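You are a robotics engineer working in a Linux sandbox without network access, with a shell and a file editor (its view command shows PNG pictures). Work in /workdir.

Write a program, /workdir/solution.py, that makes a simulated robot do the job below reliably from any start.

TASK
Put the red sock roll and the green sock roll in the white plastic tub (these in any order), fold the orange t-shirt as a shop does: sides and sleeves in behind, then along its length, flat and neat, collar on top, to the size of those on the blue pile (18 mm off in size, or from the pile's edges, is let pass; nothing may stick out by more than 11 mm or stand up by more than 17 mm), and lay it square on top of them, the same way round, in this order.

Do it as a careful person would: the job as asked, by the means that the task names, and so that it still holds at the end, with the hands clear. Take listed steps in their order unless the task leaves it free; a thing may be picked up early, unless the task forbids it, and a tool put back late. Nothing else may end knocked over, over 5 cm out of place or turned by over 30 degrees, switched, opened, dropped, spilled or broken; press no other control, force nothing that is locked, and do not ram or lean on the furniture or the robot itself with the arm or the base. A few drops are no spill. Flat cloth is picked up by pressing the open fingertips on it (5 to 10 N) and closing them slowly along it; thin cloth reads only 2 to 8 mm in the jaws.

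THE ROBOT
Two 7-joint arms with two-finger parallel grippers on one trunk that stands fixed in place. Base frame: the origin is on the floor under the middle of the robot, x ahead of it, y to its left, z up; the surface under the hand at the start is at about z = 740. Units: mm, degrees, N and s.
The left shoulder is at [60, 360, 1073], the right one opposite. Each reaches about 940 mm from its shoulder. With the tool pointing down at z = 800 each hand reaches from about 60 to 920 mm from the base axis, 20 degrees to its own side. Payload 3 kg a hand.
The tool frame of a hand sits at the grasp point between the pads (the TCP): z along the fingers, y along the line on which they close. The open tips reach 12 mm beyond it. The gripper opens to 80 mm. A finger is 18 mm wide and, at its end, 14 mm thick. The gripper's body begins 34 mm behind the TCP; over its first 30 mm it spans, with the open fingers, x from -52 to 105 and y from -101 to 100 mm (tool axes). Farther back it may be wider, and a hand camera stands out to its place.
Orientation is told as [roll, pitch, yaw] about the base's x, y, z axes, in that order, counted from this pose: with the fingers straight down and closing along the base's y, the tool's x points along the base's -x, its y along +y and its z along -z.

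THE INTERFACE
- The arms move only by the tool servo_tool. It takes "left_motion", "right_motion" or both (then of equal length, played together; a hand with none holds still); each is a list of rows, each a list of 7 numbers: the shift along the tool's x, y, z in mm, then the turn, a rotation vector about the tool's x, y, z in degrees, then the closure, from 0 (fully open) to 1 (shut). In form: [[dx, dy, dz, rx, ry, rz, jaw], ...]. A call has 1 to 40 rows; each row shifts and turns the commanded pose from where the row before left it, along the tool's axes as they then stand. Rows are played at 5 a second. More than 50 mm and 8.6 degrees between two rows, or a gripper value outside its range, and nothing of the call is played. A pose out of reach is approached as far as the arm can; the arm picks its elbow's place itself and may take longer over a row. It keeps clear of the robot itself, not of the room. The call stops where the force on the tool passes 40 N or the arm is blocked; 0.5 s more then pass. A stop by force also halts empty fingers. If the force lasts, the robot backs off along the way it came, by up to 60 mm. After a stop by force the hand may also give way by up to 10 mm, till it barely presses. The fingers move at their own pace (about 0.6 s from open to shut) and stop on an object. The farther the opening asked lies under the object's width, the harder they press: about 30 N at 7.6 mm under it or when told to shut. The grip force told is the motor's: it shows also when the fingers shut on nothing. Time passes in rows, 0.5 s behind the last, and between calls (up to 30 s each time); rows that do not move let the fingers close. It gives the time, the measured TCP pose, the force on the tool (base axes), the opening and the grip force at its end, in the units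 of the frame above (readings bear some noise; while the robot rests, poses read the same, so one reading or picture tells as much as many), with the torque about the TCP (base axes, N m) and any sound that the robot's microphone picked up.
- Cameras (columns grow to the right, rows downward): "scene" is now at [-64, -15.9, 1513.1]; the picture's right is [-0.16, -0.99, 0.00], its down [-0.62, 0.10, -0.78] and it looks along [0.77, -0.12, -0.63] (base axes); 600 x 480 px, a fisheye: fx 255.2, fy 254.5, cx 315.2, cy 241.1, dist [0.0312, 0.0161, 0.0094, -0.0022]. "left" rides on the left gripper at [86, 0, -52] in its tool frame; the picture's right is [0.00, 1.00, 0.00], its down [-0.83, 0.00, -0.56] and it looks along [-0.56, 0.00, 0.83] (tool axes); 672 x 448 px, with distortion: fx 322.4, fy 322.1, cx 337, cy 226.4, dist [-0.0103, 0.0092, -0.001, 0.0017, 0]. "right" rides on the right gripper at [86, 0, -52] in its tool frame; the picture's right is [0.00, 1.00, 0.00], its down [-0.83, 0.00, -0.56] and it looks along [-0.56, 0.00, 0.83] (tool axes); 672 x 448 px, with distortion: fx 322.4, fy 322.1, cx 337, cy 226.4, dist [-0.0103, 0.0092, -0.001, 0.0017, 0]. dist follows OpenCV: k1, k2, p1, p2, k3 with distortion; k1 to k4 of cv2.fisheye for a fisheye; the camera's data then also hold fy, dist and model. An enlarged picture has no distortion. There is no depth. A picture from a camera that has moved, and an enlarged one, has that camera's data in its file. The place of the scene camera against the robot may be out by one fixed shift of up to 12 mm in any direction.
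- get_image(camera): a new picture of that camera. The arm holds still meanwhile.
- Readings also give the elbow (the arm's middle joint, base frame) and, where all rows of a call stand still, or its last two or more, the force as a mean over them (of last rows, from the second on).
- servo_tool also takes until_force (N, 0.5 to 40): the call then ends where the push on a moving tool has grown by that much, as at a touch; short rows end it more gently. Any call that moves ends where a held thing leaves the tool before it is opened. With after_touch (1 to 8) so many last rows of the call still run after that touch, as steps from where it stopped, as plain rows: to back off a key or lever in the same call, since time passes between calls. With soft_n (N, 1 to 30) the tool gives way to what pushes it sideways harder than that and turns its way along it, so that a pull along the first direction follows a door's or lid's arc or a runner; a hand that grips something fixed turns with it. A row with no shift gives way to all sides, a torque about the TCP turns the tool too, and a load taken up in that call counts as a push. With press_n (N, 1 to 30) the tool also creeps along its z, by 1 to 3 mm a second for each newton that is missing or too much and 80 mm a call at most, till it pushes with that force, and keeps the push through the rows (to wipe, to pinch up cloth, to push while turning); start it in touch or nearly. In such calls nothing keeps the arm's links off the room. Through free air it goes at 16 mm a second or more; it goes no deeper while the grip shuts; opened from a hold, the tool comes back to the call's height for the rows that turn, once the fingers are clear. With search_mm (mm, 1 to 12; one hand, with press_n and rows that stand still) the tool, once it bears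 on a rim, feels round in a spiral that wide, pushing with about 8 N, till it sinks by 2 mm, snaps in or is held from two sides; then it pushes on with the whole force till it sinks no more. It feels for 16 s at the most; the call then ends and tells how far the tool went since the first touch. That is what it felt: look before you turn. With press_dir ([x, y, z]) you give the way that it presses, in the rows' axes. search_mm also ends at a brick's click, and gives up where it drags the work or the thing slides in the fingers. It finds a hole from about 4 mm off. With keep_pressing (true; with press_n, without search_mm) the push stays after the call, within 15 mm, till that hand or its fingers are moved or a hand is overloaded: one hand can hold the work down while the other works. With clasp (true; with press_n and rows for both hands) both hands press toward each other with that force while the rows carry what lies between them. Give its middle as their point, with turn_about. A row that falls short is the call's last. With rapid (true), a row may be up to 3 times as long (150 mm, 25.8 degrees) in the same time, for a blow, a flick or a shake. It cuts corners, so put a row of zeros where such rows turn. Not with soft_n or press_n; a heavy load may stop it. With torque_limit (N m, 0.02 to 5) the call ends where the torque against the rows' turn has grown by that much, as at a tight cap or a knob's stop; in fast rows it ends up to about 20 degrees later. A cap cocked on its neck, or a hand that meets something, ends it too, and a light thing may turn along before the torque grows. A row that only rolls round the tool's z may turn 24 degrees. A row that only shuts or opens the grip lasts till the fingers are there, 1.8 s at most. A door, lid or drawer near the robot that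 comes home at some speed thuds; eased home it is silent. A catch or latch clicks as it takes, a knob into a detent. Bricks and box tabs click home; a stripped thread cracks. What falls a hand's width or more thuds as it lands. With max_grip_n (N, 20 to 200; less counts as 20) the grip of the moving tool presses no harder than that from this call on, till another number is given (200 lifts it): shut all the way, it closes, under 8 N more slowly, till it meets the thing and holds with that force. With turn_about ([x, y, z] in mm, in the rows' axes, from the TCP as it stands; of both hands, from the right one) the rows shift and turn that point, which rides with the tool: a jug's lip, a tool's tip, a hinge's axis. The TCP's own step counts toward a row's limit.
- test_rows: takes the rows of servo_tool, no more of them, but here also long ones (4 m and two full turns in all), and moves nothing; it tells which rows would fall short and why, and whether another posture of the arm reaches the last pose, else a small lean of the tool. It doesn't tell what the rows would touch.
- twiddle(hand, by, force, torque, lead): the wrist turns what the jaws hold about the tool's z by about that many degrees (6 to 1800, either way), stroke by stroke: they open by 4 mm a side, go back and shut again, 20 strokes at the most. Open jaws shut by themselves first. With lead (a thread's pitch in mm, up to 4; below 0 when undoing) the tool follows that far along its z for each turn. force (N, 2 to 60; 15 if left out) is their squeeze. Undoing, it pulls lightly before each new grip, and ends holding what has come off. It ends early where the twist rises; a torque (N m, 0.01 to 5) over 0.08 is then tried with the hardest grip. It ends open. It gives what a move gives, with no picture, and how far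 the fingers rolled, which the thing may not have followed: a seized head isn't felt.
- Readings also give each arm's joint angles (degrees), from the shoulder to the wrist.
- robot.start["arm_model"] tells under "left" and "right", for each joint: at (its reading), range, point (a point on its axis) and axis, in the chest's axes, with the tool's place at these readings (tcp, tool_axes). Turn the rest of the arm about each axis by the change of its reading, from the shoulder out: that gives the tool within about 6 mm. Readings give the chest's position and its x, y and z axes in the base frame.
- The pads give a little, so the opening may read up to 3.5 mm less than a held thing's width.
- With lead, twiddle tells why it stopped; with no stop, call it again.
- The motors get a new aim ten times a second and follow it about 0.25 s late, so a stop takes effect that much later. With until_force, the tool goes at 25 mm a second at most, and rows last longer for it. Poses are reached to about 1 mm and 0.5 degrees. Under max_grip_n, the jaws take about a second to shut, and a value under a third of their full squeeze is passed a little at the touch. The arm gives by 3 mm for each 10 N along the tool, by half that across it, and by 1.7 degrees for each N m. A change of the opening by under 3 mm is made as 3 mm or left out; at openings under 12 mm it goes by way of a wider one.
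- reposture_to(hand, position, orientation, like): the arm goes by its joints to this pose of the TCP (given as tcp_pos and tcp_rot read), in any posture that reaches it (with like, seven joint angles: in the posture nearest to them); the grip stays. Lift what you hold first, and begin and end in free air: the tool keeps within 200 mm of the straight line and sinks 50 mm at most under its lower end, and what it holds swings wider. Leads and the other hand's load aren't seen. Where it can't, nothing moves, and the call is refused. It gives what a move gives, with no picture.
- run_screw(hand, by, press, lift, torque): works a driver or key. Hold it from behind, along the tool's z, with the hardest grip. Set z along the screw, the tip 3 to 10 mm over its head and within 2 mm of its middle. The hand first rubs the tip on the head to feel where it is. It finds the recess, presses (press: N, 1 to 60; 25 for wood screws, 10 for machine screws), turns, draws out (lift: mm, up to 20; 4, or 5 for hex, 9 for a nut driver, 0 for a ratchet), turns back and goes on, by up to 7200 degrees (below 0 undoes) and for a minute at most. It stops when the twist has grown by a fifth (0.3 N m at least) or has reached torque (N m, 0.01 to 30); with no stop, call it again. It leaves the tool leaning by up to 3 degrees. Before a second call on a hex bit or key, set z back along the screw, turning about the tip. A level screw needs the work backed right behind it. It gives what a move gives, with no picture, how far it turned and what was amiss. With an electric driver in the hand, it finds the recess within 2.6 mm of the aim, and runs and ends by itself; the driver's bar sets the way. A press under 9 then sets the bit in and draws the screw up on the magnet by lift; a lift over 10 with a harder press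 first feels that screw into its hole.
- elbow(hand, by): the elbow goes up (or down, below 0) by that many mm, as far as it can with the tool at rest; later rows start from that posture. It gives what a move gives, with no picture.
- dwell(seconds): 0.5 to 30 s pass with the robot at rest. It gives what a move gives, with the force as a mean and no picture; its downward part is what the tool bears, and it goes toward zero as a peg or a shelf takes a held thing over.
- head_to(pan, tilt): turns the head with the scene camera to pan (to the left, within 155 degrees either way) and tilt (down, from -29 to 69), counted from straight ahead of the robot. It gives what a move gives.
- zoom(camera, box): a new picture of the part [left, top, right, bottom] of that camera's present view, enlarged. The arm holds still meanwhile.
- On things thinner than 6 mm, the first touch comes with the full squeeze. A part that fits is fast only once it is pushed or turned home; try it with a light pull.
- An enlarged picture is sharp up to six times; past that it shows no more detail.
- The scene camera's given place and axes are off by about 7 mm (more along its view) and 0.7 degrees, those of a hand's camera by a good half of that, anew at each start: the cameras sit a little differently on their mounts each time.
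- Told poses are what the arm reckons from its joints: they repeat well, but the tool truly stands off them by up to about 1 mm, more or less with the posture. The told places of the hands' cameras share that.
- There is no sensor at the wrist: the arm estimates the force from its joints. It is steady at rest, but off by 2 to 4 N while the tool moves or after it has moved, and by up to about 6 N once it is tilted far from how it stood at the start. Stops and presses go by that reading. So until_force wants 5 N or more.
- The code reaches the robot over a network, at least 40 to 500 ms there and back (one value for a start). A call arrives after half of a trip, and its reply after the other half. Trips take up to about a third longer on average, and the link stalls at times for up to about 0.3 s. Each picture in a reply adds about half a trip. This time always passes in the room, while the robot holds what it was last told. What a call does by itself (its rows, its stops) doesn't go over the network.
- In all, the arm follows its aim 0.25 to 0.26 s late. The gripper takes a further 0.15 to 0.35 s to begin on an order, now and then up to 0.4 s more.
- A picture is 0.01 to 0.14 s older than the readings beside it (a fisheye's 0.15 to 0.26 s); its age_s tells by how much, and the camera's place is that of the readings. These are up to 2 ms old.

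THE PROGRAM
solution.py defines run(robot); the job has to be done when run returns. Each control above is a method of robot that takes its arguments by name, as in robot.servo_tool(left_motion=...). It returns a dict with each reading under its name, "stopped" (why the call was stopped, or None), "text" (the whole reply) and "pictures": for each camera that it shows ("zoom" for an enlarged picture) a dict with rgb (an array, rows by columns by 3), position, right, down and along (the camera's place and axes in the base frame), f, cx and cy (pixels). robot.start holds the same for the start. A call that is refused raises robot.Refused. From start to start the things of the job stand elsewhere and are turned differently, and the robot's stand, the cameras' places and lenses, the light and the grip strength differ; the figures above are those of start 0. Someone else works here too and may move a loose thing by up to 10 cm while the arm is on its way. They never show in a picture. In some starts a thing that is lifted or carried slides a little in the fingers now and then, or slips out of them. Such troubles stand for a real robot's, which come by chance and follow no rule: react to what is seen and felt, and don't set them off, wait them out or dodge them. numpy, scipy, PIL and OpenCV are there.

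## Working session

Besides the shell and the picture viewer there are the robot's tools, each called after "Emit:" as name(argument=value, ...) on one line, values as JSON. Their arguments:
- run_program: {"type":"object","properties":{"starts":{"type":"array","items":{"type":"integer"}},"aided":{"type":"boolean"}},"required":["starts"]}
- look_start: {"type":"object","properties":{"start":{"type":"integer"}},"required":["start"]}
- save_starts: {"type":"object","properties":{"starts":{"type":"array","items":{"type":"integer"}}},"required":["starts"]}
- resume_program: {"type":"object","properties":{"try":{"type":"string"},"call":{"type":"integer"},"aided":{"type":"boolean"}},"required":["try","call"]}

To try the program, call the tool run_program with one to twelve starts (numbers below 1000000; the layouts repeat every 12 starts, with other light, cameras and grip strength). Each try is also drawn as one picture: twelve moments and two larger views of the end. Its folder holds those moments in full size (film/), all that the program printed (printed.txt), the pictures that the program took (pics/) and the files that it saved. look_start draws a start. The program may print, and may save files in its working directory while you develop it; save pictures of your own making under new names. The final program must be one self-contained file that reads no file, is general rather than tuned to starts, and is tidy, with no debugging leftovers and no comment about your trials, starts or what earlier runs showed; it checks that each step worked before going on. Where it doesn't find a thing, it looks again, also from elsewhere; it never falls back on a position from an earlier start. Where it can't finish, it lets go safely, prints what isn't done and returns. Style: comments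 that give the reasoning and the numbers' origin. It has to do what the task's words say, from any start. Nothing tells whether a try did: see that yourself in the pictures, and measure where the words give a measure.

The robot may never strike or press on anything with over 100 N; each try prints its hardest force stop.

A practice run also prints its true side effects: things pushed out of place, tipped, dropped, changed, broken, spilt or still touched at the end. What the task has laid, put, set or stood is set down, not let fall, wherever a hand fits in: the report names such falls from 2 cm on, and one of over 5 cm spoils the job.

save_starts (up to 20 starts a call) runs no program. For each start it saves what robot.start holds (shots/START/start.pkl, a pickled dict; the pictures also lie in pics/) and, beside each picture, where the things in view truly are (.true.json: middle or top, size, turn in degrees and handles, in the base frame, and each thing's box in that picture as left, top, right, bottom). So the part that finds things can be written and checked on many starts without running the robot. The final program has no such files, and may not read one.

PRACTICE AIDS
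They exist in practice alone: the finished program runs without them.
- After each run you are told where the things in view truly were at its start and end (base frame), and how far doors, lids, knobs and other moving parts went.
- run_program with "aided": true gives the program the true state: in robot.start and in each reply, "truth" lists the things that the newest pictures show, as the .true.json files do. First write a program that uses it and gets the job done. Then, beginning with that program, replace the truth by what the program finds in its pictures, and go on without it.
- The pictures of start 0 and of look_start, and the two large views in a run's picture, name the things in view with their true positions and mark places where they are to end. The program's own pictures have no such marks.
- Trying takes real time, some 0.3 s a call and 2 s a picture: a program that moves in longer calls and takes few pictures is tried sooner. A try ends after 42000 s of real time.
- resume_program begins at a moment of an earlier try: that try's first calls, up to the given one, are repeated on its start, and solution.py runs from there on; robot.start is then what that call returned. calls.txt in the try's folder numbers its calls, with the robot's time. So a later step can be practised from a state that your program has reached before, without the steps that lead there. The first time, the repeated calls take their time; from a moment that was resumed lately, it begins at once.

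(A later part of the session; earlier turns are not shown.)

```bash
cd /workdir && cat src/x21.py src/x22.py src/spy.py fake.py; cat src/starts.py | cut -c1-300
```

```text
import time as _t
def note(what, *a):
    print(what, *[("[%s %.1f m%.1f]" % (x.origin, x.turn, x.misfit)) if isinstance(x, Lie) else "[%s %.1f %.0fx%.0f]" % (x.middle, x.turn, x.length, x.width) if isinstance(x, Box) else str(np.round(np.array(x, float), 3 if np.size(x) == 1 else 0).tolist()) for x in a])

def which(robot):
    for n, p in STARTS.items():
        if np.linalg.norm(np.array(p) - np.r_[robot.start["left_tcp_pos"], robot.start["right_tcp_pos"]]) < 2: return n

class Cutoff(BaseException): pass
FORCE, CUTOFF, _T0 = None, 1e9, _t.time()
_real_run, _go = run, Arms.go
def _go2(self, *a, **k):
    if _t.time() - _T0 > CUTOFF: raise Cutoff()
    return _go(self, *a, **k)
Arms.go = _go2
def _forced(name):
    old = globals()[name]
    def new(cell, *a):
        global FORCE, PEEK
        if FORCE == name:
            FORCE = None; PEEK = True
            if name == "pat_flat": old(cell, *a)
            if name == "fold_in_half": note("strip", lengthwise(look(cell, "left", cell.hem - 150, TABLE + 8))[0])
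            raise Trouble("FORCED at " + name)
        return old(cell, *a)
    globals()[name] = new
for _name in ("fold_in_half", "bring_pile", "pat_flat"): _forced(_name)
_near = fold_near_side
def fold_near_side(cell, *a):
    global PEEK
    PEEK = False
    return _near(cell, *a)
_let_go = let_go
def let_go(cell):
    global PEEK
    PEEK = True; print("let_go")
    return _let_go(cell)

def run(robot):
    global FORCE, CUTOFF, PEEK
    n = which(robot)
    FORCE = {24: "fold_in_half", 25: "bring_pile", 26: "pat_flat", 28: "fold_in_half", 31: "bring_pile", 32: "pat_flat", 33: "pat_flat"}.get(n)
    again = n and not FORCE
    if n: CUTOFF = 16500
    print("variant", n, FORCE)
    try:
        _real_run(robot)
        print("DONE")
        if again:
            cell = _CELL[-1]; basket = cell.boxes["basket"]; PEEK = True
            cell.move_basket(basket.moved((905 + basket.length / 2, max(basket.middle[1], 240.0)), 0.0), 25.0)
            stack_shirt(cell); print("DONE AGAIN")
    except Cutoff:
        print("CUTOFF")
    except (Trouble, Lost) as t:
        print("FAILED", t)


def note(what, *a):
    print(what, *[("[%s %.1f m%.1f]" % (x.origin, x.turn, x.misfit)) if isinstance(x, Lie) else "[%s %.1f %.0fx%.0f]" % (x.middle, x.turn, x.length, x.width) if isinstance(x, Box) else str(np.round(np.array(x, float), 3 if np.size(x) == 1 else 0).tolist()) for x in a])

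def run(robot):
    cell = Cell(robot)
    cell.survey()
    try:
        put_socks_away(cell)
    except Trouble as t:
        print("FAILED", t)
    cell.rest()
    pile = cell.boxes["pile"]
    cell.view_down("right", pile.middle, pile.top + 40)
    for turn in pile.turn + np.array([-25.0, 0.0, 25.0]):
        cell.view_from("right", pose(pile.middle - 175 * heading(turn), pile.top + 67, turn, OPEN, 55 * heading(turn)))
        note("side", pile)
    cell.travel(right=pose(pile.middle, pile.top + 80, pile.turn, SHUT))
    cell.rest()
    b = cell.boxes["basket"]
    cell.view_from("left", pose(b.middle - 215 * heading(0), b.top + 50, 0, OPEN, 55 * heading(0)))
    note("heap", b)
    cell.rest()


import time as _time, json as _json
_LOG = open("log.txt", "a"); _ST = open("state.jsonl", "a")
def print(*a):
    _LOG.write(" ".join(str(x) for x in a) + "\n"); _LOG.flush()
np.set_printoptions(precision=1, suppress=True, linewidth=200)
PEEK = globals().get("PEEK", False)
_CELL = []
_init = Cell.__init__
def _init2(self, robot):
    _init(self, robot); _CELL.append(self)
Cell.__init__ = _init2
def _box(b): return [list(map(float, b.middle)), float(b.turn), float(b.length), float(b.width), float(b.top)]
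def _dump(n):
    if _CELL:
        c = _CELL[-1]
        _ST.write(_json.dumps(dict(n=n, errors={h: list(map(float, e)) for h, e in c.errors.items()}, boxes={k: _box(b) for k, b in c.boxes.items()},
            home={k: _box(b) for k, b in getattr(c, "home", {}).items()}, front=None if c.front is None else float(c.front), left_edge=float(min(c.left_edge, 9999)), lane=float(getattr(c, "lane", 0) or 0), hem=float(c.hem or 0),
            yaw={h: float(v) for h, v in c.arms.yaw.items()}, opening={h: float(v) for h, v in c.arms.opening.items()})) + "\n"); _ST.flush()
def restore(robot, s):
    c = Cell(robot); c.errors = {h: np.array(e) for h, e in s["errors"].items()}; c.boxes = {k: Box(*b) for k, b in s["boxes"].items()}
    c.home = {k: Box(*b) for k, b in s["home"].items()}; c.front = c.arms.front = s["front"]; c.left_edge = s.get("left_edge", 9999); c.lane = s["lane"]; c.hem = s["hem"]; c.arms.yaw = s["yaw"]; c.arms.opening = s["opening"]
    robot._n = s["n"]
    return c
def peek(cell, box=(165, 70, 465, 370)):
    cell.robot.zoom(camera="scene", box=list(box))
class Spy:
    def __init__(self, robot):
        self._r = robot; self.start = robot.start; self.Refused = robot.Refused; self._t = robot.start["time"]; self._n = 0; self._w = _time.time()
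    def __getattr__(self, name):
        def call(**k):
            _dump(self._n)
            r = getattr(self._r, name)(**k); self._n += 1
            s = "  #%d %s t=%.1f(+%.1f) w=%.0f" % (self._n, name[:5], r.get("time", self._t), r.get("time", self._t) - self._t, _time.time() - self._w); self._t = r.get("time", self._t)
            if name == "servo_tool":
                s += " %dr " % len(k.get("left_motion") or k.get("right_motion")) + " ".join(n for n in k if "motion" not in n)
                for h in HANDS:
                    if h + "_motion" in k:
                        s += " %s%s%s w%.1f F%s" % (h[0].upper(), np.round(r[h + "_tcp_pos"]).astype(int), np.round(r[h + "_tcp_rot"]).astype(int), r[h + "_width"], np.round(r[h + "_ft_force"]).astype(int)) + " e%s" % np.round(r[h + "_elbow"]).astype(int) + (" q%s" % np.round(r[h + "_joint angles"]).astype(int) if abs(r["left_tcp_pos"][1] - r["right_tcp_pos"][1]) < 100 else "")
                s += " " + " ".join(l[:170] for l in r["text"].split("\n") if not l.startswith(("time", "left_", "right_", "chest", "head", "left joints", "right joints", "truth", "stops so far")))
            elif name in ("elbow", "reposture_to"):
                h = k["hand"]; s += " %s %s%s e%s q%s " % (h, np.round(r[h + "_tcp_pos"]).astype(int), np.round(r[h + "_tcp_rot"]).astype(int), np.round(r[h + "_elbow"]).astype(int), np.round(r[h + "_joint angles"]).astype(int))
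                s += " ".join(l[:170] for l in r["text"].split("\n") if not l.startswith(("time", "left_", "right_", "chest", "head", "left joints", "right joints", "truth", "stops so far")))
            elif name in ("get_image", "zoom"):
                s += " " + k["camera"]
                for t in r.get("truth") or []:
                    if "orange" in t.get("name", "") and t["lies_open"] != 0.19: s += " TRUTH %s top %d open %.2f" % (np.array(t["own_corners"] + [t["neck"]]).astype(int).tolist(), t["top_z"], t["lies_open"]) + (" CORNERS %s" % np.array(t["corners"]).astype(int).tolist() if t["lies_open"] < 0.65 else "")
                    if "blue" in t.get("name", "") and t["centre"][2] > 765: s += " BLUE %s %s" % (t["centre"][:2], t["yaw"])
            print(s)
            if PEEK and name == "servo_tool" and not set(k) & {"press_n"} and any(0.8 < r[h + "_width"] < 14 and r[h + "_tcp_pos"][2] > 880 for h in HANDS):
                self.zoom(camera="scene", box=[165, 70, 465, 370])
            return r
        return call
_run = run
def run(robot):
    spy = Spy(robot)
    try:
        if robot.start['time'] == 0 and globals().get("HEAD", True): spy.head_to(pan=3, tilt=35)
        _run(spy)
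    except Exception:
        import traceback; print(traceback.format_exc()); raise
    finally:
        _dump(spy._n)
"""kinematic stand-in for the robot, with drawn pictures: checks code paths and reach only"""
import sys, glob, pickle, numpy as np, cv2, kin
from scipy.spatial.transform import Rotation as Rot
from layouts import L
def load(tail):
    g={}; src=''.join(open(f).read() for f in sorted(glob.glob('/workdir/src/[a-y]_*.py')))+(open('/workdir/src/starts.py').read()+open(tail).read() if tail else '')
    open('/tmp/sol.py','w').write(src); exec(compile(src,'/tmp/sol.py','exec'),g); return g
DOWN=np.diag([-1.,1,-1])
class Fake:
    class Refused(Exception): pass
    def __init__(s,g,n,ik=True):
        s.g=g; s.start=pickle.load(open(f'/workdir/shots/{n}/start.pkl','rb')); s.ik=ik
        s.p={h:np.array(s.start[h+'_tcp_pos'],float) for h in('left','right')}; s.R={h:DOWN.copy() for h in s.p}; s.w={h:80. for h in s.p}; s.q={h:None for h in s.p}
        B=g['Box']; l=dict(L[n]); l.setdefault('pile',(678,-334,-90))
        s.box={'pile':B(l['pile'][:2],l['pile'][2]+90,231,208,781),'basket':B(l['basket'][:2],l['basket'][2]+90,310,234,800),'tub':B(l['tub'][:2],l['tub'][2],182,129,785)}
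        s.edge=l['pile'][1]+910; s.shirt=s.box['basket'].middle+np.array([[-90,-70],[90,-70],[90,70],[-90,70]]); s.z=780; s.t=0; s.grip=4.0
    def reply(s):
        r={'stopped':None,'text':'','time':s.t}
        for h in s.p:
            r[h+'_tcp_pos']=s.p[h].copy(); r[h+'_tcp_rot']=Rot.from_matrix(s.R[h]@DOWN).as_euler('xyz',degrees=True); r[h+'_width']=s.w[h]; r[h+'_ft_force']=[0,0,0]; r[h+'_elbow']=[0,0,0]
        return r
    def servo_tool(s,left_motion=None,right_motion=None,**k):
        M={h:m for h,m in(('left',left_motion),('right',right_motion)) if m}; n=len(next(iter(M.values()))); assert n<=40 and all(len(m)==n for m in M.values())
        for i in range(n):
            for h,m in M.items():
                r=np.array(m[i]); assert np.linalg.norm(r[:3])<=50 and np.linalg.norm(r[3:6])<=8.6,(h,r)
                s.p[h]=s.p[h]+s.R[h]@r[:3]; s.R[h]=s.R[h]@Rot.from_rotvec(r[3:6],degrees=True).as_matrix(); s.w[h]=max(80*(1-r[6]),s.grip)
                if s.ik and np.abs(r[:6]).max()>0.01:
                    s.q[h],e,a,_=kin.ik(h,s.p[h],s.R[h],s.q[h],it=22)
                    if e>3 or a>2: print('  !! IK',h,np.round(s.p[h]),np.round(Rot.from_matrix(s.R[h]@DOWN).as_euler('xyz',degrees=True)),'err %.0f %.0f'%(e,a),np.round(s.q[h]))
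                P=s.p[h]+s.g['BODY']@s.R[h].T
                c=min([P[P[:,0]>520,2].min(initial=999)-740]+[np.maximum(b.gap(P),P[:,2]-b.top).min() for b in s.box.values()])
                if c<3: print('  !! body',h,np.round(s.p[h]),'%.0f'%c)
            d=np.linalg.norm(s.p['left']-s.p['right'])
            if d<250 and not getattr(s,'close',0): print('  !! hands %.0f'%d,np.round(s.p['left']),np.round(s.p['right']))
            if getattr(s,'close',0) and d<260 and len(M)==2:
                import t_clash
                if i%2==0 or i==n-1: print('   ',*[np.round(np.r_[s.p[h],np.degrees(np.arcsin(s.R[h][:2,2]))]).astype(int) for h in s.p],' '.join(t_clash.rep(s.q['left'],s.q['right']).split()[:4]))
        s.t+=n*0.2+1.0
        return s.reply()
    def elbow(s,**k): return s.reply()
    def reposture_to(s,hand,position,orientation,like):
        s.p[hand]=np.array(position); s.R[hand]=Rot.from_euler('xyz',orientation,degrees=True).as_matrix()@DOWN
        s.q[hand],e,a,_=kin.ik(hand,s.p[hand],s.R[hand],like)
        if e>3 or a>2: print('  !! reposture',hand,np.round(position),e,a)
        s.t+=3; return s.reply()
    def get_image(s,camera):
        R=s.R[camera]; pic=dict(position=s.p[camera]+R@[86,0,-52],right=R@[0,1,0],down=R@[-.829,0,-.559],along=R@[-.559,0,.829],f=322.,cx=337.,cy=226.)
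        im=np.full((448,672,3),60,np.uint8)
        def poly(P,z,c):
            P=np.asarray(P,float); P=np.vstack([np.linspace(a,b,12) for a,b in zip(P,np.roll(P,-1,0))]); Q=np.c_[P,np.full(len(P),z)]
            Q=Q[(Q-pic['position'])@pic['along']>20]
            if len(Q)>2: cv2.fillPoly(im,[np.round(np.clip(np.stack(s.g['project'](pic,Q),1),-5000,5000)*16).astype(np.int32)],c,cv2.LINE_AA,4)
        poly([[530,s.edge],[1370,s.edge],[1370,s.edge-1200],[530,s.edge-1200]],740,(160,128,92))
        for n,c in(('pile',(70,92,122)),('basket',(130,128,120)),('tub',(190,188,176))):
            for z in np.linspace(745,s.box[n].top,5): poly(s.box[n].corners(),z,c)
        poly(s.shirt,s.z,(210,143,66)); pic['rgb']=im; s.last=im
        return dict(s.reply(),pictures={camera:pic})
def stage(g,f):
    half=g['NECK']+g['SHOULDER']+g['CUFF']+[(187,200),(180,260),(180,g['LENGTH'])]; full=np.array(half+g['mirrored'](half),float); Lie=g['Lie']
    def after(name,fn,before=None):
        old=g[name]
        def new(*a,**k):
            print('>>',name,'t=%.0f'%f.t)
            if before: before(*a)
            r=old(*a,**k); fn(*a); return r
        g[name]=new
    def relief(p,box,level):
        a,b=np.mgrid[-box.length/2:box.length/2,-box.width/2:box.width/2]; P=box.middle+a.ravel()[:,None]*g['heading'](box.turn)+b.ravel()[:,None]*g['across'](g['heading'](box.turn))
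        f.k=getattr(f,'k',0)+1
        return P,22+(14 if f.k==1 else 0)*np.abs(a*b).ravel()/1e4
    def put(P,z=743): f.shirt=P; f.z=z
    g['mount_errors']=lambda p:{h:np.zeros(6) for h in f.p}; g['put_socks_away']=lambda c:c.find('tub','right')
    y=f.box['basket'].middle[1]-117
    oc=g['carry']
    def carry(cell,*l,**k):
        if f.z==780: put(np.array([[650,y-330],[740,y-200],[700,y-60],[580,y-100]]))
        return oc(cell,*l,**k)
    g['carry']=carry
    after('take_end',lambda *a:0,lambda *a:put(np.array([[690,130],[700,-50],[600,-200],[590,0]])))
    after('lay_diagonal',lambda c,y,s:put(Lie((612,y-142),38).at(full)))
    after('spread',lambda c,lead,fur:put(Lie((745,c.lane-257),88).at(np.clip(full,(-999,0),(130,999))) if lead else Lie((808,c.lane-250),95).at(np.clip(full,(-999,0),(107,999)))))
    strip=lambda y:put(Lie((653,y),90).at(np.clip(full,(-105,0),(105,999))))
    after('fold_near_side',lambda c,*a:strip(c.hem-485))
    after('see_collar',lambda *a:0,lambda *a:strip(-18))
    after('fold_in_half',lambda c,*a:(put(g['Box']((653,104),90,244,214,0).corners(),754),setattr(f,'close',0)),lambda *a:setattr(f,'close',1))
    after('left_behind',lambda *a:0,lambda *a:put(g['Box']((653,200),90,240,206,0).corners(),754))
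    after('turn_onto_pile',lambda *a:(put(f.box['pile'].corners(),795),setattr(f,'close',0)),lambda *a:setattr(f,'close',1))
    g['collar_seam']=lambda p,z,lie,side:0.08 if lie.turn<92 or 150<lie.turn<250 else 0.0; g['relief']=relief; g['peek']=lambda *a:0
    g['_CELL']=[]; oi=g['Cell'].__init__
    g['Cell'].__init__=lambda s,r:(oi(s,r),g['_CELL'].append(s))[0]; g['socks_in_tub']=lambda *a:[1,2]
    sl=g['Cell'].push
    def push(self,name,hand,contact,goal):
        print('>> push',name,np.round(goal.middle),'%.0f'%goal.turn,'t=%.0f'%f.t); full=name; name=name.split()[-1]
        keep=f.box.pop(name); fd=self.find
        def find(*a): 
            if name=='pile' and f.z>790: f.shirt=keep.moved(goal.middle,goal.turn).corners()
            f.box[name]=keep.moved(goal.middle,goal.turn); del self.find; return fd(*a)
        self.find=find; return sl(self,full,hand,contact,goal)
    g['Cell'].push=push
if __name__=='__main__':
    np.set_printoptions(precision=1,suppress=True,linewidth=200)
    for n in map(int,sys.argv[2:]):
        print('=====',n); g=load(sys.argv[1] if sys.argv[1]!='-' else None); f=Fake(g,n); stage(g,f)
        try: g['run'](f)
        except KeyError as e: print('KeyError',e); cv2.imwrite('/workdir/view/m.png',f.last[...,::-1])
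        print('t=%.0f'%f.t)
STARTS = {24: [526.1, 197.3, 1065.5, 587.4, -239.8, 1087.0], 25: [620.2, 259.4, 1079.1, 618.3, -219.8, 1066.9], 26: [580.3, 160.1, 1065.9, 309.9, -697.5, 1008.0], 27: [490.2, 197.6, 1022.4, 597.4, -257.2, 1006.0], 28: [650.5, 228.8, 1063.1, 578.4, -285.2, 1036.9], 29: [637.6, 265.0, 1101.0, 587.9, -
```

```bash
cd /workdir && cat src/c_vision.py | sed -n 150,248p; cat src/g_cloth.py; cat t_true.py; cat lg.py
```

```text
def table_edges(picture):
    """The front and the left edge of the top, as far as the picture shows it."""
    top = points_of(patches(opened(plan(picture, TABLE, coloured(picture, "wood")) > 0.5, 7), 0.0)[0])
    return np.percentile(top[:, 0], 0.3) - GRID, np.percentile(top[:, 1], 99.85) + GRID


def remounted(picture, error):
    """The picture's camera data corrected by a mount error (shift in mm, turn in degrees; tool axes)."""
    tool = picture["tool"]
    turn = tool @ Rotation.from_rotvec(error[3:], degrees=True).as_matrix() @ tool.T
    return dict(picture, position=picture["position"] + tool @ error[:3],
                **{axis: turn @ picture[axis] for axis in ("right", "down", "along")})


def wood_grain(picture):
    """The grain of the bare top in the plan, and where it can be trusted."""
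    t = tints(picture)
    bare = (np.abs(t[..., :2]).max(-1) < 0.16) & unhidden(picture)
    bare = cv2.morphologyEx(bare.astype(np.uint8), cv2.MORPH_CLOSE, np.ones((3, 3)))
    light = plan(picture, TABLE, np.ascontiguousarray(t[..., 2]))
    trusted = cv2.erode((plan(picture, TABLE, bare.astype(np.float32)) > 0.9).astype(np.uint8), np.ones((13, 13)))
    return (cv2.GaussianBlur(light, (0, 0), 0.8) - cv2.GaussianBlur(light, (0, 0), 4.0)) * trusted, trusted


def grain_matches(first, second, half=22, search=18):
    """Pairs of flat points that show the same spot of grain in two plans, with how sharply they fit."""
    (grain, trusted), (other, also) = first, second
    share = cv2.blur((trusted & also).astype(np.float32), (2 * half + 1, 2 * half + 1))
    edge, pairs = half + search, []
    for i in range(edge, share.shape[0] - edge, half):
        for j in range(edge, share.shape[1] - edge, half):
            if share[i, j] < 0.9:
                continue
            score = cv2.matchTemplate(other[i - edge:i + edge + 1, j - edge:j + edge + 1],
                                      grain[i - half:i + half + 1, j - half:j + half + 1], cv2.TM_CCORR_NORMED)
            r, c = np.unravel_index(np.argmax(score), score.shape)
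            if score[r, c] < 0.4 or min(r, c) == 0 or max(r, c) == 2 * search:
                continue
            # A parabola through the peak gives its place between pixels and its sharpness.
            before, after = np.array([score[r - 1, c], score[r, c - 1]]), np.array([score[r + 1, c], score[r, c + 1]])
            bend = 2 * score[r, c] - before - after + 1e-6
            shift = np.array([r, c]) - search + (after - before) / (2 * bend)
            pairs.append((to_base(i, j), to_base(i + shift[0], j + shift[1]), np.sqrt(bend)))
    return pairs


def mount_errors(pictures):
    """Each hand camera's error on its mount, from views of the top with the wrists turned differently.

    The told places are off by about 4 mm and 0.4 degrees, which is over 10 mm on the table. The
    true mounts are those with which all views put each spot of grain in the same place.
    """
    part = {"left": slice(0, 6), "right": slice(6, 12)}
    likely = np.tile([4.0] * 3 + [0.4] * 3, 2)
    errors = np.zeros(12)
    for search in (18, 5):
        views = [remounted(p, errors[part[p["hand"]]]) for p in pictures]
        grains = [wood_grain(v) for v in views]
        links = []
        for a in range(len(views)):
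            for b in range(a):
                pairs = grain_matches(grains[a], grains[b], search=search)
                if pairs:
                    here, there, weight = map(np.array, zip(*pairs))
                    rays = [(np.c_[flat, np.full(len(flat), TABLE)] - views[k]["position"]) @ camera_axes(views[k])
                            for k, flat in ((a, here), (b, there))]
                    links.append((a, b, *rays, weight))
        if not links:
            break

        def misfit(trial):
            cameras = [remounted(p, trial[part[p["hand"]]]) for p in pictures]
            rest = [(on_table(cameras[a], ra) - on_table(cameras[b], rb)) * w * 3 for a, b, ra, rb, w in links]
            return np.concatenate([r.ravel() for r in rest] + [trial / likely])

        errors = least_squares(misfit, errors, loss="cauchy" if search < 10 else "soft_l1", x_scale=likely).x
    return {hand: errors[part[hand]] for hand in HANDS}


def camera_axes(picture):
    return np.stack([picture["right"], picture["down"], picture["along"]], 1)


def on_table(picture, rays):
    rays = rays @ camera_axes(picture).T
    return picture["position"][:2] + rays[:, :2] * ((TABLE - picture["position"][2]) / rays[:, 2:])


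def skyline(pictures, box):
    """Flat points within a box, and how high above its top the cloth may stand there by all of some level pictures."""
    along, aside, height = np.mgrid[-box.length / 2:box.length / 2:3.0, -box.width / 2:box.width / 2:3.0, 20:75.0]
    flat = box.middle + along[..., None] * heading(box.turn) + aside[..., None] * across(heading(box.turn))
    points = np.concatenate([flat, box.top + height[..., None]], -1)
    for picture in pictures:
        # Widened a little, a thin flap falls on the same point in all pictures.
        cloth = cv2.dilate(coloured(picture, "warm"), np.ones((1, 5)))
        height = height * (map_coordinates(cloth, project(picture, points)[::-1], order=1) > 0.5)
    return flat[:, :, 0].reshape(-1, 2), height.max(-1).ravel()


# ---------------------------------------------------------------- handling cloth

PINCH_FORCE = 8.0                             # flat cloth wants 5 to 10 N
PINCH = 40.0                                  # opening that gathers a ridge of 20 mm between the pads
RIDGE = PINCH / 2
LOOSE = 48.0                                  # opening that lets a bunch of cloth go
AJAR = 16.0                                   # and one that just frees a ridge
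LAYING_CANT, STROKE = 21.0, 45.0              # let go upright, a pinched edge stays standing or rolls back
PLY = 0.95                                    # what each ply of cloth adds to the reading of shut jaws


def pinch_pose(cell, hand, xy, ridge, opening=PINCH, slack=0.0, level=TABLE):
    """The best pose that pinches up a ridge with about that bearing at the flat point xy.

    The hand leans where reach or the things on the table ask for it, rather about the line of
    closing than along it, since both tips should touch.
    """
    options = [(abs(tilt) + 3 * abs(cant) + 0.8 * abs(off) + 0.1 * abs(yaw - ridge), yaw, tilt, cant)
               for off in np.arange(-slack, slack + 1, 10.0) for k in range(-2, 3)
               for yaw in [ridge + off + 180 * k] if yaw_fits(hand, xy, yaw)
               for tilt in range(-36, 21, 4) for cant in (-12, -6, 0, 6, 12)]
    for _, yaw, tilt, cant in sorted(options):
        p = touching(pose(xy, level, yaw, opening, tilt * heading(yaw) + cant * across(heading(yaw))), level)
        if wrist_distance(hand, p) <= WRIST_REACH and clearance(p, cell.obstacles()) >= 5:
            return p
    raise Trouble("the %s hand cannot pinch at %s" % (hand, np.round(xy)))


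def pinch(cell, plies=4, **grips):
    """Press the open tips on the cloth and shut them. A hand that caught too little tries again, wider and slower.

    A ridge of both the shirt's front and back has four plies. Held by one of them, the other would slide askew.
    """
    arms = cell.arms

    def above(height, speed):
        return {**{h: drawn_back(p, height) for h, p in grips.items()}, "speed": speed}

    arms.must(above(85, ROW_SHIFT), above(35, 25), above(8, 14))
    used = {}
    for closing_rows, wider in ((1, 8.0), (3, 18.0), (3, None)):
        here = {h: arms.at(h) for h in grips}
        used.update({h: p[6] for h, p in here.items()})
        # Pressing creeps at 16 mm a second or more. Seven rows cover the last 8 mm and build up the force.
        if not arms.go({**here, "rows": 7}, {**{h: changed(p, opening=SHUT) for h, p in here.items()}, "rows": closing_rows},
                       press_n=PINCH_FORCE):
            arms.go({h: changed(arms.at(h), opening=SHUT) for h in grips})
        least = (plies - 1) * PLY if wider else 0.0
        grips = {h: p for h, p in grips.items() if not arms.holds(h) or arms.width(h) < least}
        if not grips:
            return used
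        if wider:
            opened_wider = {h: changed(arms.at(h), opening=min(p[6] + wider, OPEN)) for h, p in grips.items()}
            arms.go({h: drawn_back(changed(p, opening=SHUT), 4) for h, p in opened_wider.items()},
                    {h: drawn_back(p, 4) for h, p in opened_wider.items()}, {h: drawn_back(p, 8) for h, p in opened_wider.items()})
    raise Trouble("a pinch caught no cloth")


def pinch_tip(cell, hand, tip, inward):
    """Take a corner of the shirt, with the ridge running into the cloth."""
    ridge = -90 * SIDE[hand] + wrap(bearing(inward) + 90 * SIDE[hand])
    pinch(cell, **{hand: pinch_pose(cell, hand, tip + 17 * inward, ridge, 46.0, slack=40.0)})


def carry(cell, *legs, **options):
    """Move hands that hold the shirt, and make sure that they still do."""
    holding = [h for h in HANDS if cell.arms.holds(h)]
    done = cell.arms.go(*legs, **options)
    if not all(cell.arms.holds(h) for h in holding if cell.arms.opening[h] == SHUT):
        raise Trouble("the shirt slipped out of the fingers")
    if not done and not options:
        raise Trouble("a move with the shirt was cut short: %s" % (cell.arms.now["stopped"] or "out of reach"))
    return done


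def release(poses):
    """The legs that let the cloth go at these poses and rise from it."""
    loose = {h: changed(p, opening=LOOSE) for h, p in poses.items() if h in HANDS}
    return [loose, {**{h: changed(p, z=p[2] + 40) for h, p in loose.items()}, "speed": 20},
            {h: changed(p, z=max(p[2] + 60, CLEAR)) for h, p in loose.items()}]


def canted(leg, forward, share=1.0):
    """The leg with the wrists leading that way, which tips the pinched edge forward."""
    return {**leg, **{h: changed(leg[h], lean=leg[h][4:6] - share * LAYING_CANT * forward) for h in HANDS}}


def lay_off(leg, forward):
    """The legs that let a fold's edge go from canted hands, so that it falls that way.

    As the fingers open, the hands move on, and the rear finger, which is the higher one, strokes the edge down.
    """
    ajar = {h: changed(leg[h], opening=AJAR) for h in HANDS}
    wide = {h: changed(p, xy=p[:2] + STROKE * forward, opening=AJAR + 40) for h, p in ajar.items()}
    return [ajar, {**wide, "rows": 3}, {**{h: changed(p, z=p[2] + 40) for h, p in wide.items()}, "speed": 16},
            {h: changed(p, z=p[2] + 105) for h, p in wide.items()}]


def keep_one(cell):
    """Open and park the hands, but for one that has hold of the shirt. Returns that hand, or None."""
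    arms = cell.arms
    kept = next((h for h in HANDS if arms.holds(h)), None)
    arms.go({h: changed(arms.at(h), opening=OPEN) for h in HANDS if h != kept})
    if kept:
        cell.travel(**{OTHER[kept]: cell.parked(OTHER[kept])})
    else:
        cell.rest()
    return kept


def look(cell, hand, y, z=TABLE + 3):
    return Sight(cell.view(hand, y), z, cell.front + 4)
import sys,re,ast,numpy as np,glob
run=sys.argv[1]
for d in sorted(glob.glob('runs/%s_start*'%run)):
    L=open(d+'/log.txt').read().split('\n')
    last=None;k=0
    for l in L:
        if 'TRUTH' in l and 'BLUE' in l and 'CORNERS' in l: last=l
        if l.startswith('stacked') and last:
            k+=1
            if len(sys.argv)<3 and k>1: break
            C=np.array(ast.literal_eval(re.search(r'CORNERS (\[\[.*?\]\])',last)[1]))[:,:2]
            m=re.search(r'BLUE (\[.*?\]) (\S+)',last); c=np.array(ast.literal_eval(m[1])); yaw=float(m[2])
            yaw=(yaw+45)%90-45
            h=np.array([np.cos(np.radians(yaw)),np.sin(np.radians(yaw))]); a=np.array([-h[1],h[0]])
            Q=np.c_[(C-c)@h,(C-c)@a]
            print(d[-7:],'yaw %.1f'%yaw,'top',int(re.search(r' top (\d+)',last)[1])-781,np.round(Q).astype(int).tolist(), 'far %+.0f near %+.0f left %+.0f right %+.0f'%(Q[:,0].max()-122,-Q[:,0].min()-122,Q[:,1].max()-107.5,-Q[:,1].min()-107.5))
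import sys,re,glob
run=sys.argv[1]; keys=sys.argv[2].split(',') if len(sys.argv)>2 and sys.argv[2] else None
for d in sorted(glob.glob('runs/%s_start*'%run)):
    if len(sys.argv)>3 and d.split('start')[1] not in sys.argv[3:]: continue
    print('==',d); w=n=t=''
    for l in open(d+'/log.txt'):
        m=re.match(r'\s+#(\d+) \S+ t=([\d.]+).* w=(\d+)',l)
        if m: n,t,w=m[1],m[2],m[3]; continue
        if keys is None or (l.startswith(tuple(keys)) if keys[0]!='-' else not l.startswith(tuple(keys[1:]))): print('#%s w%s'%(n,w),l.rstrip()[:150])
```

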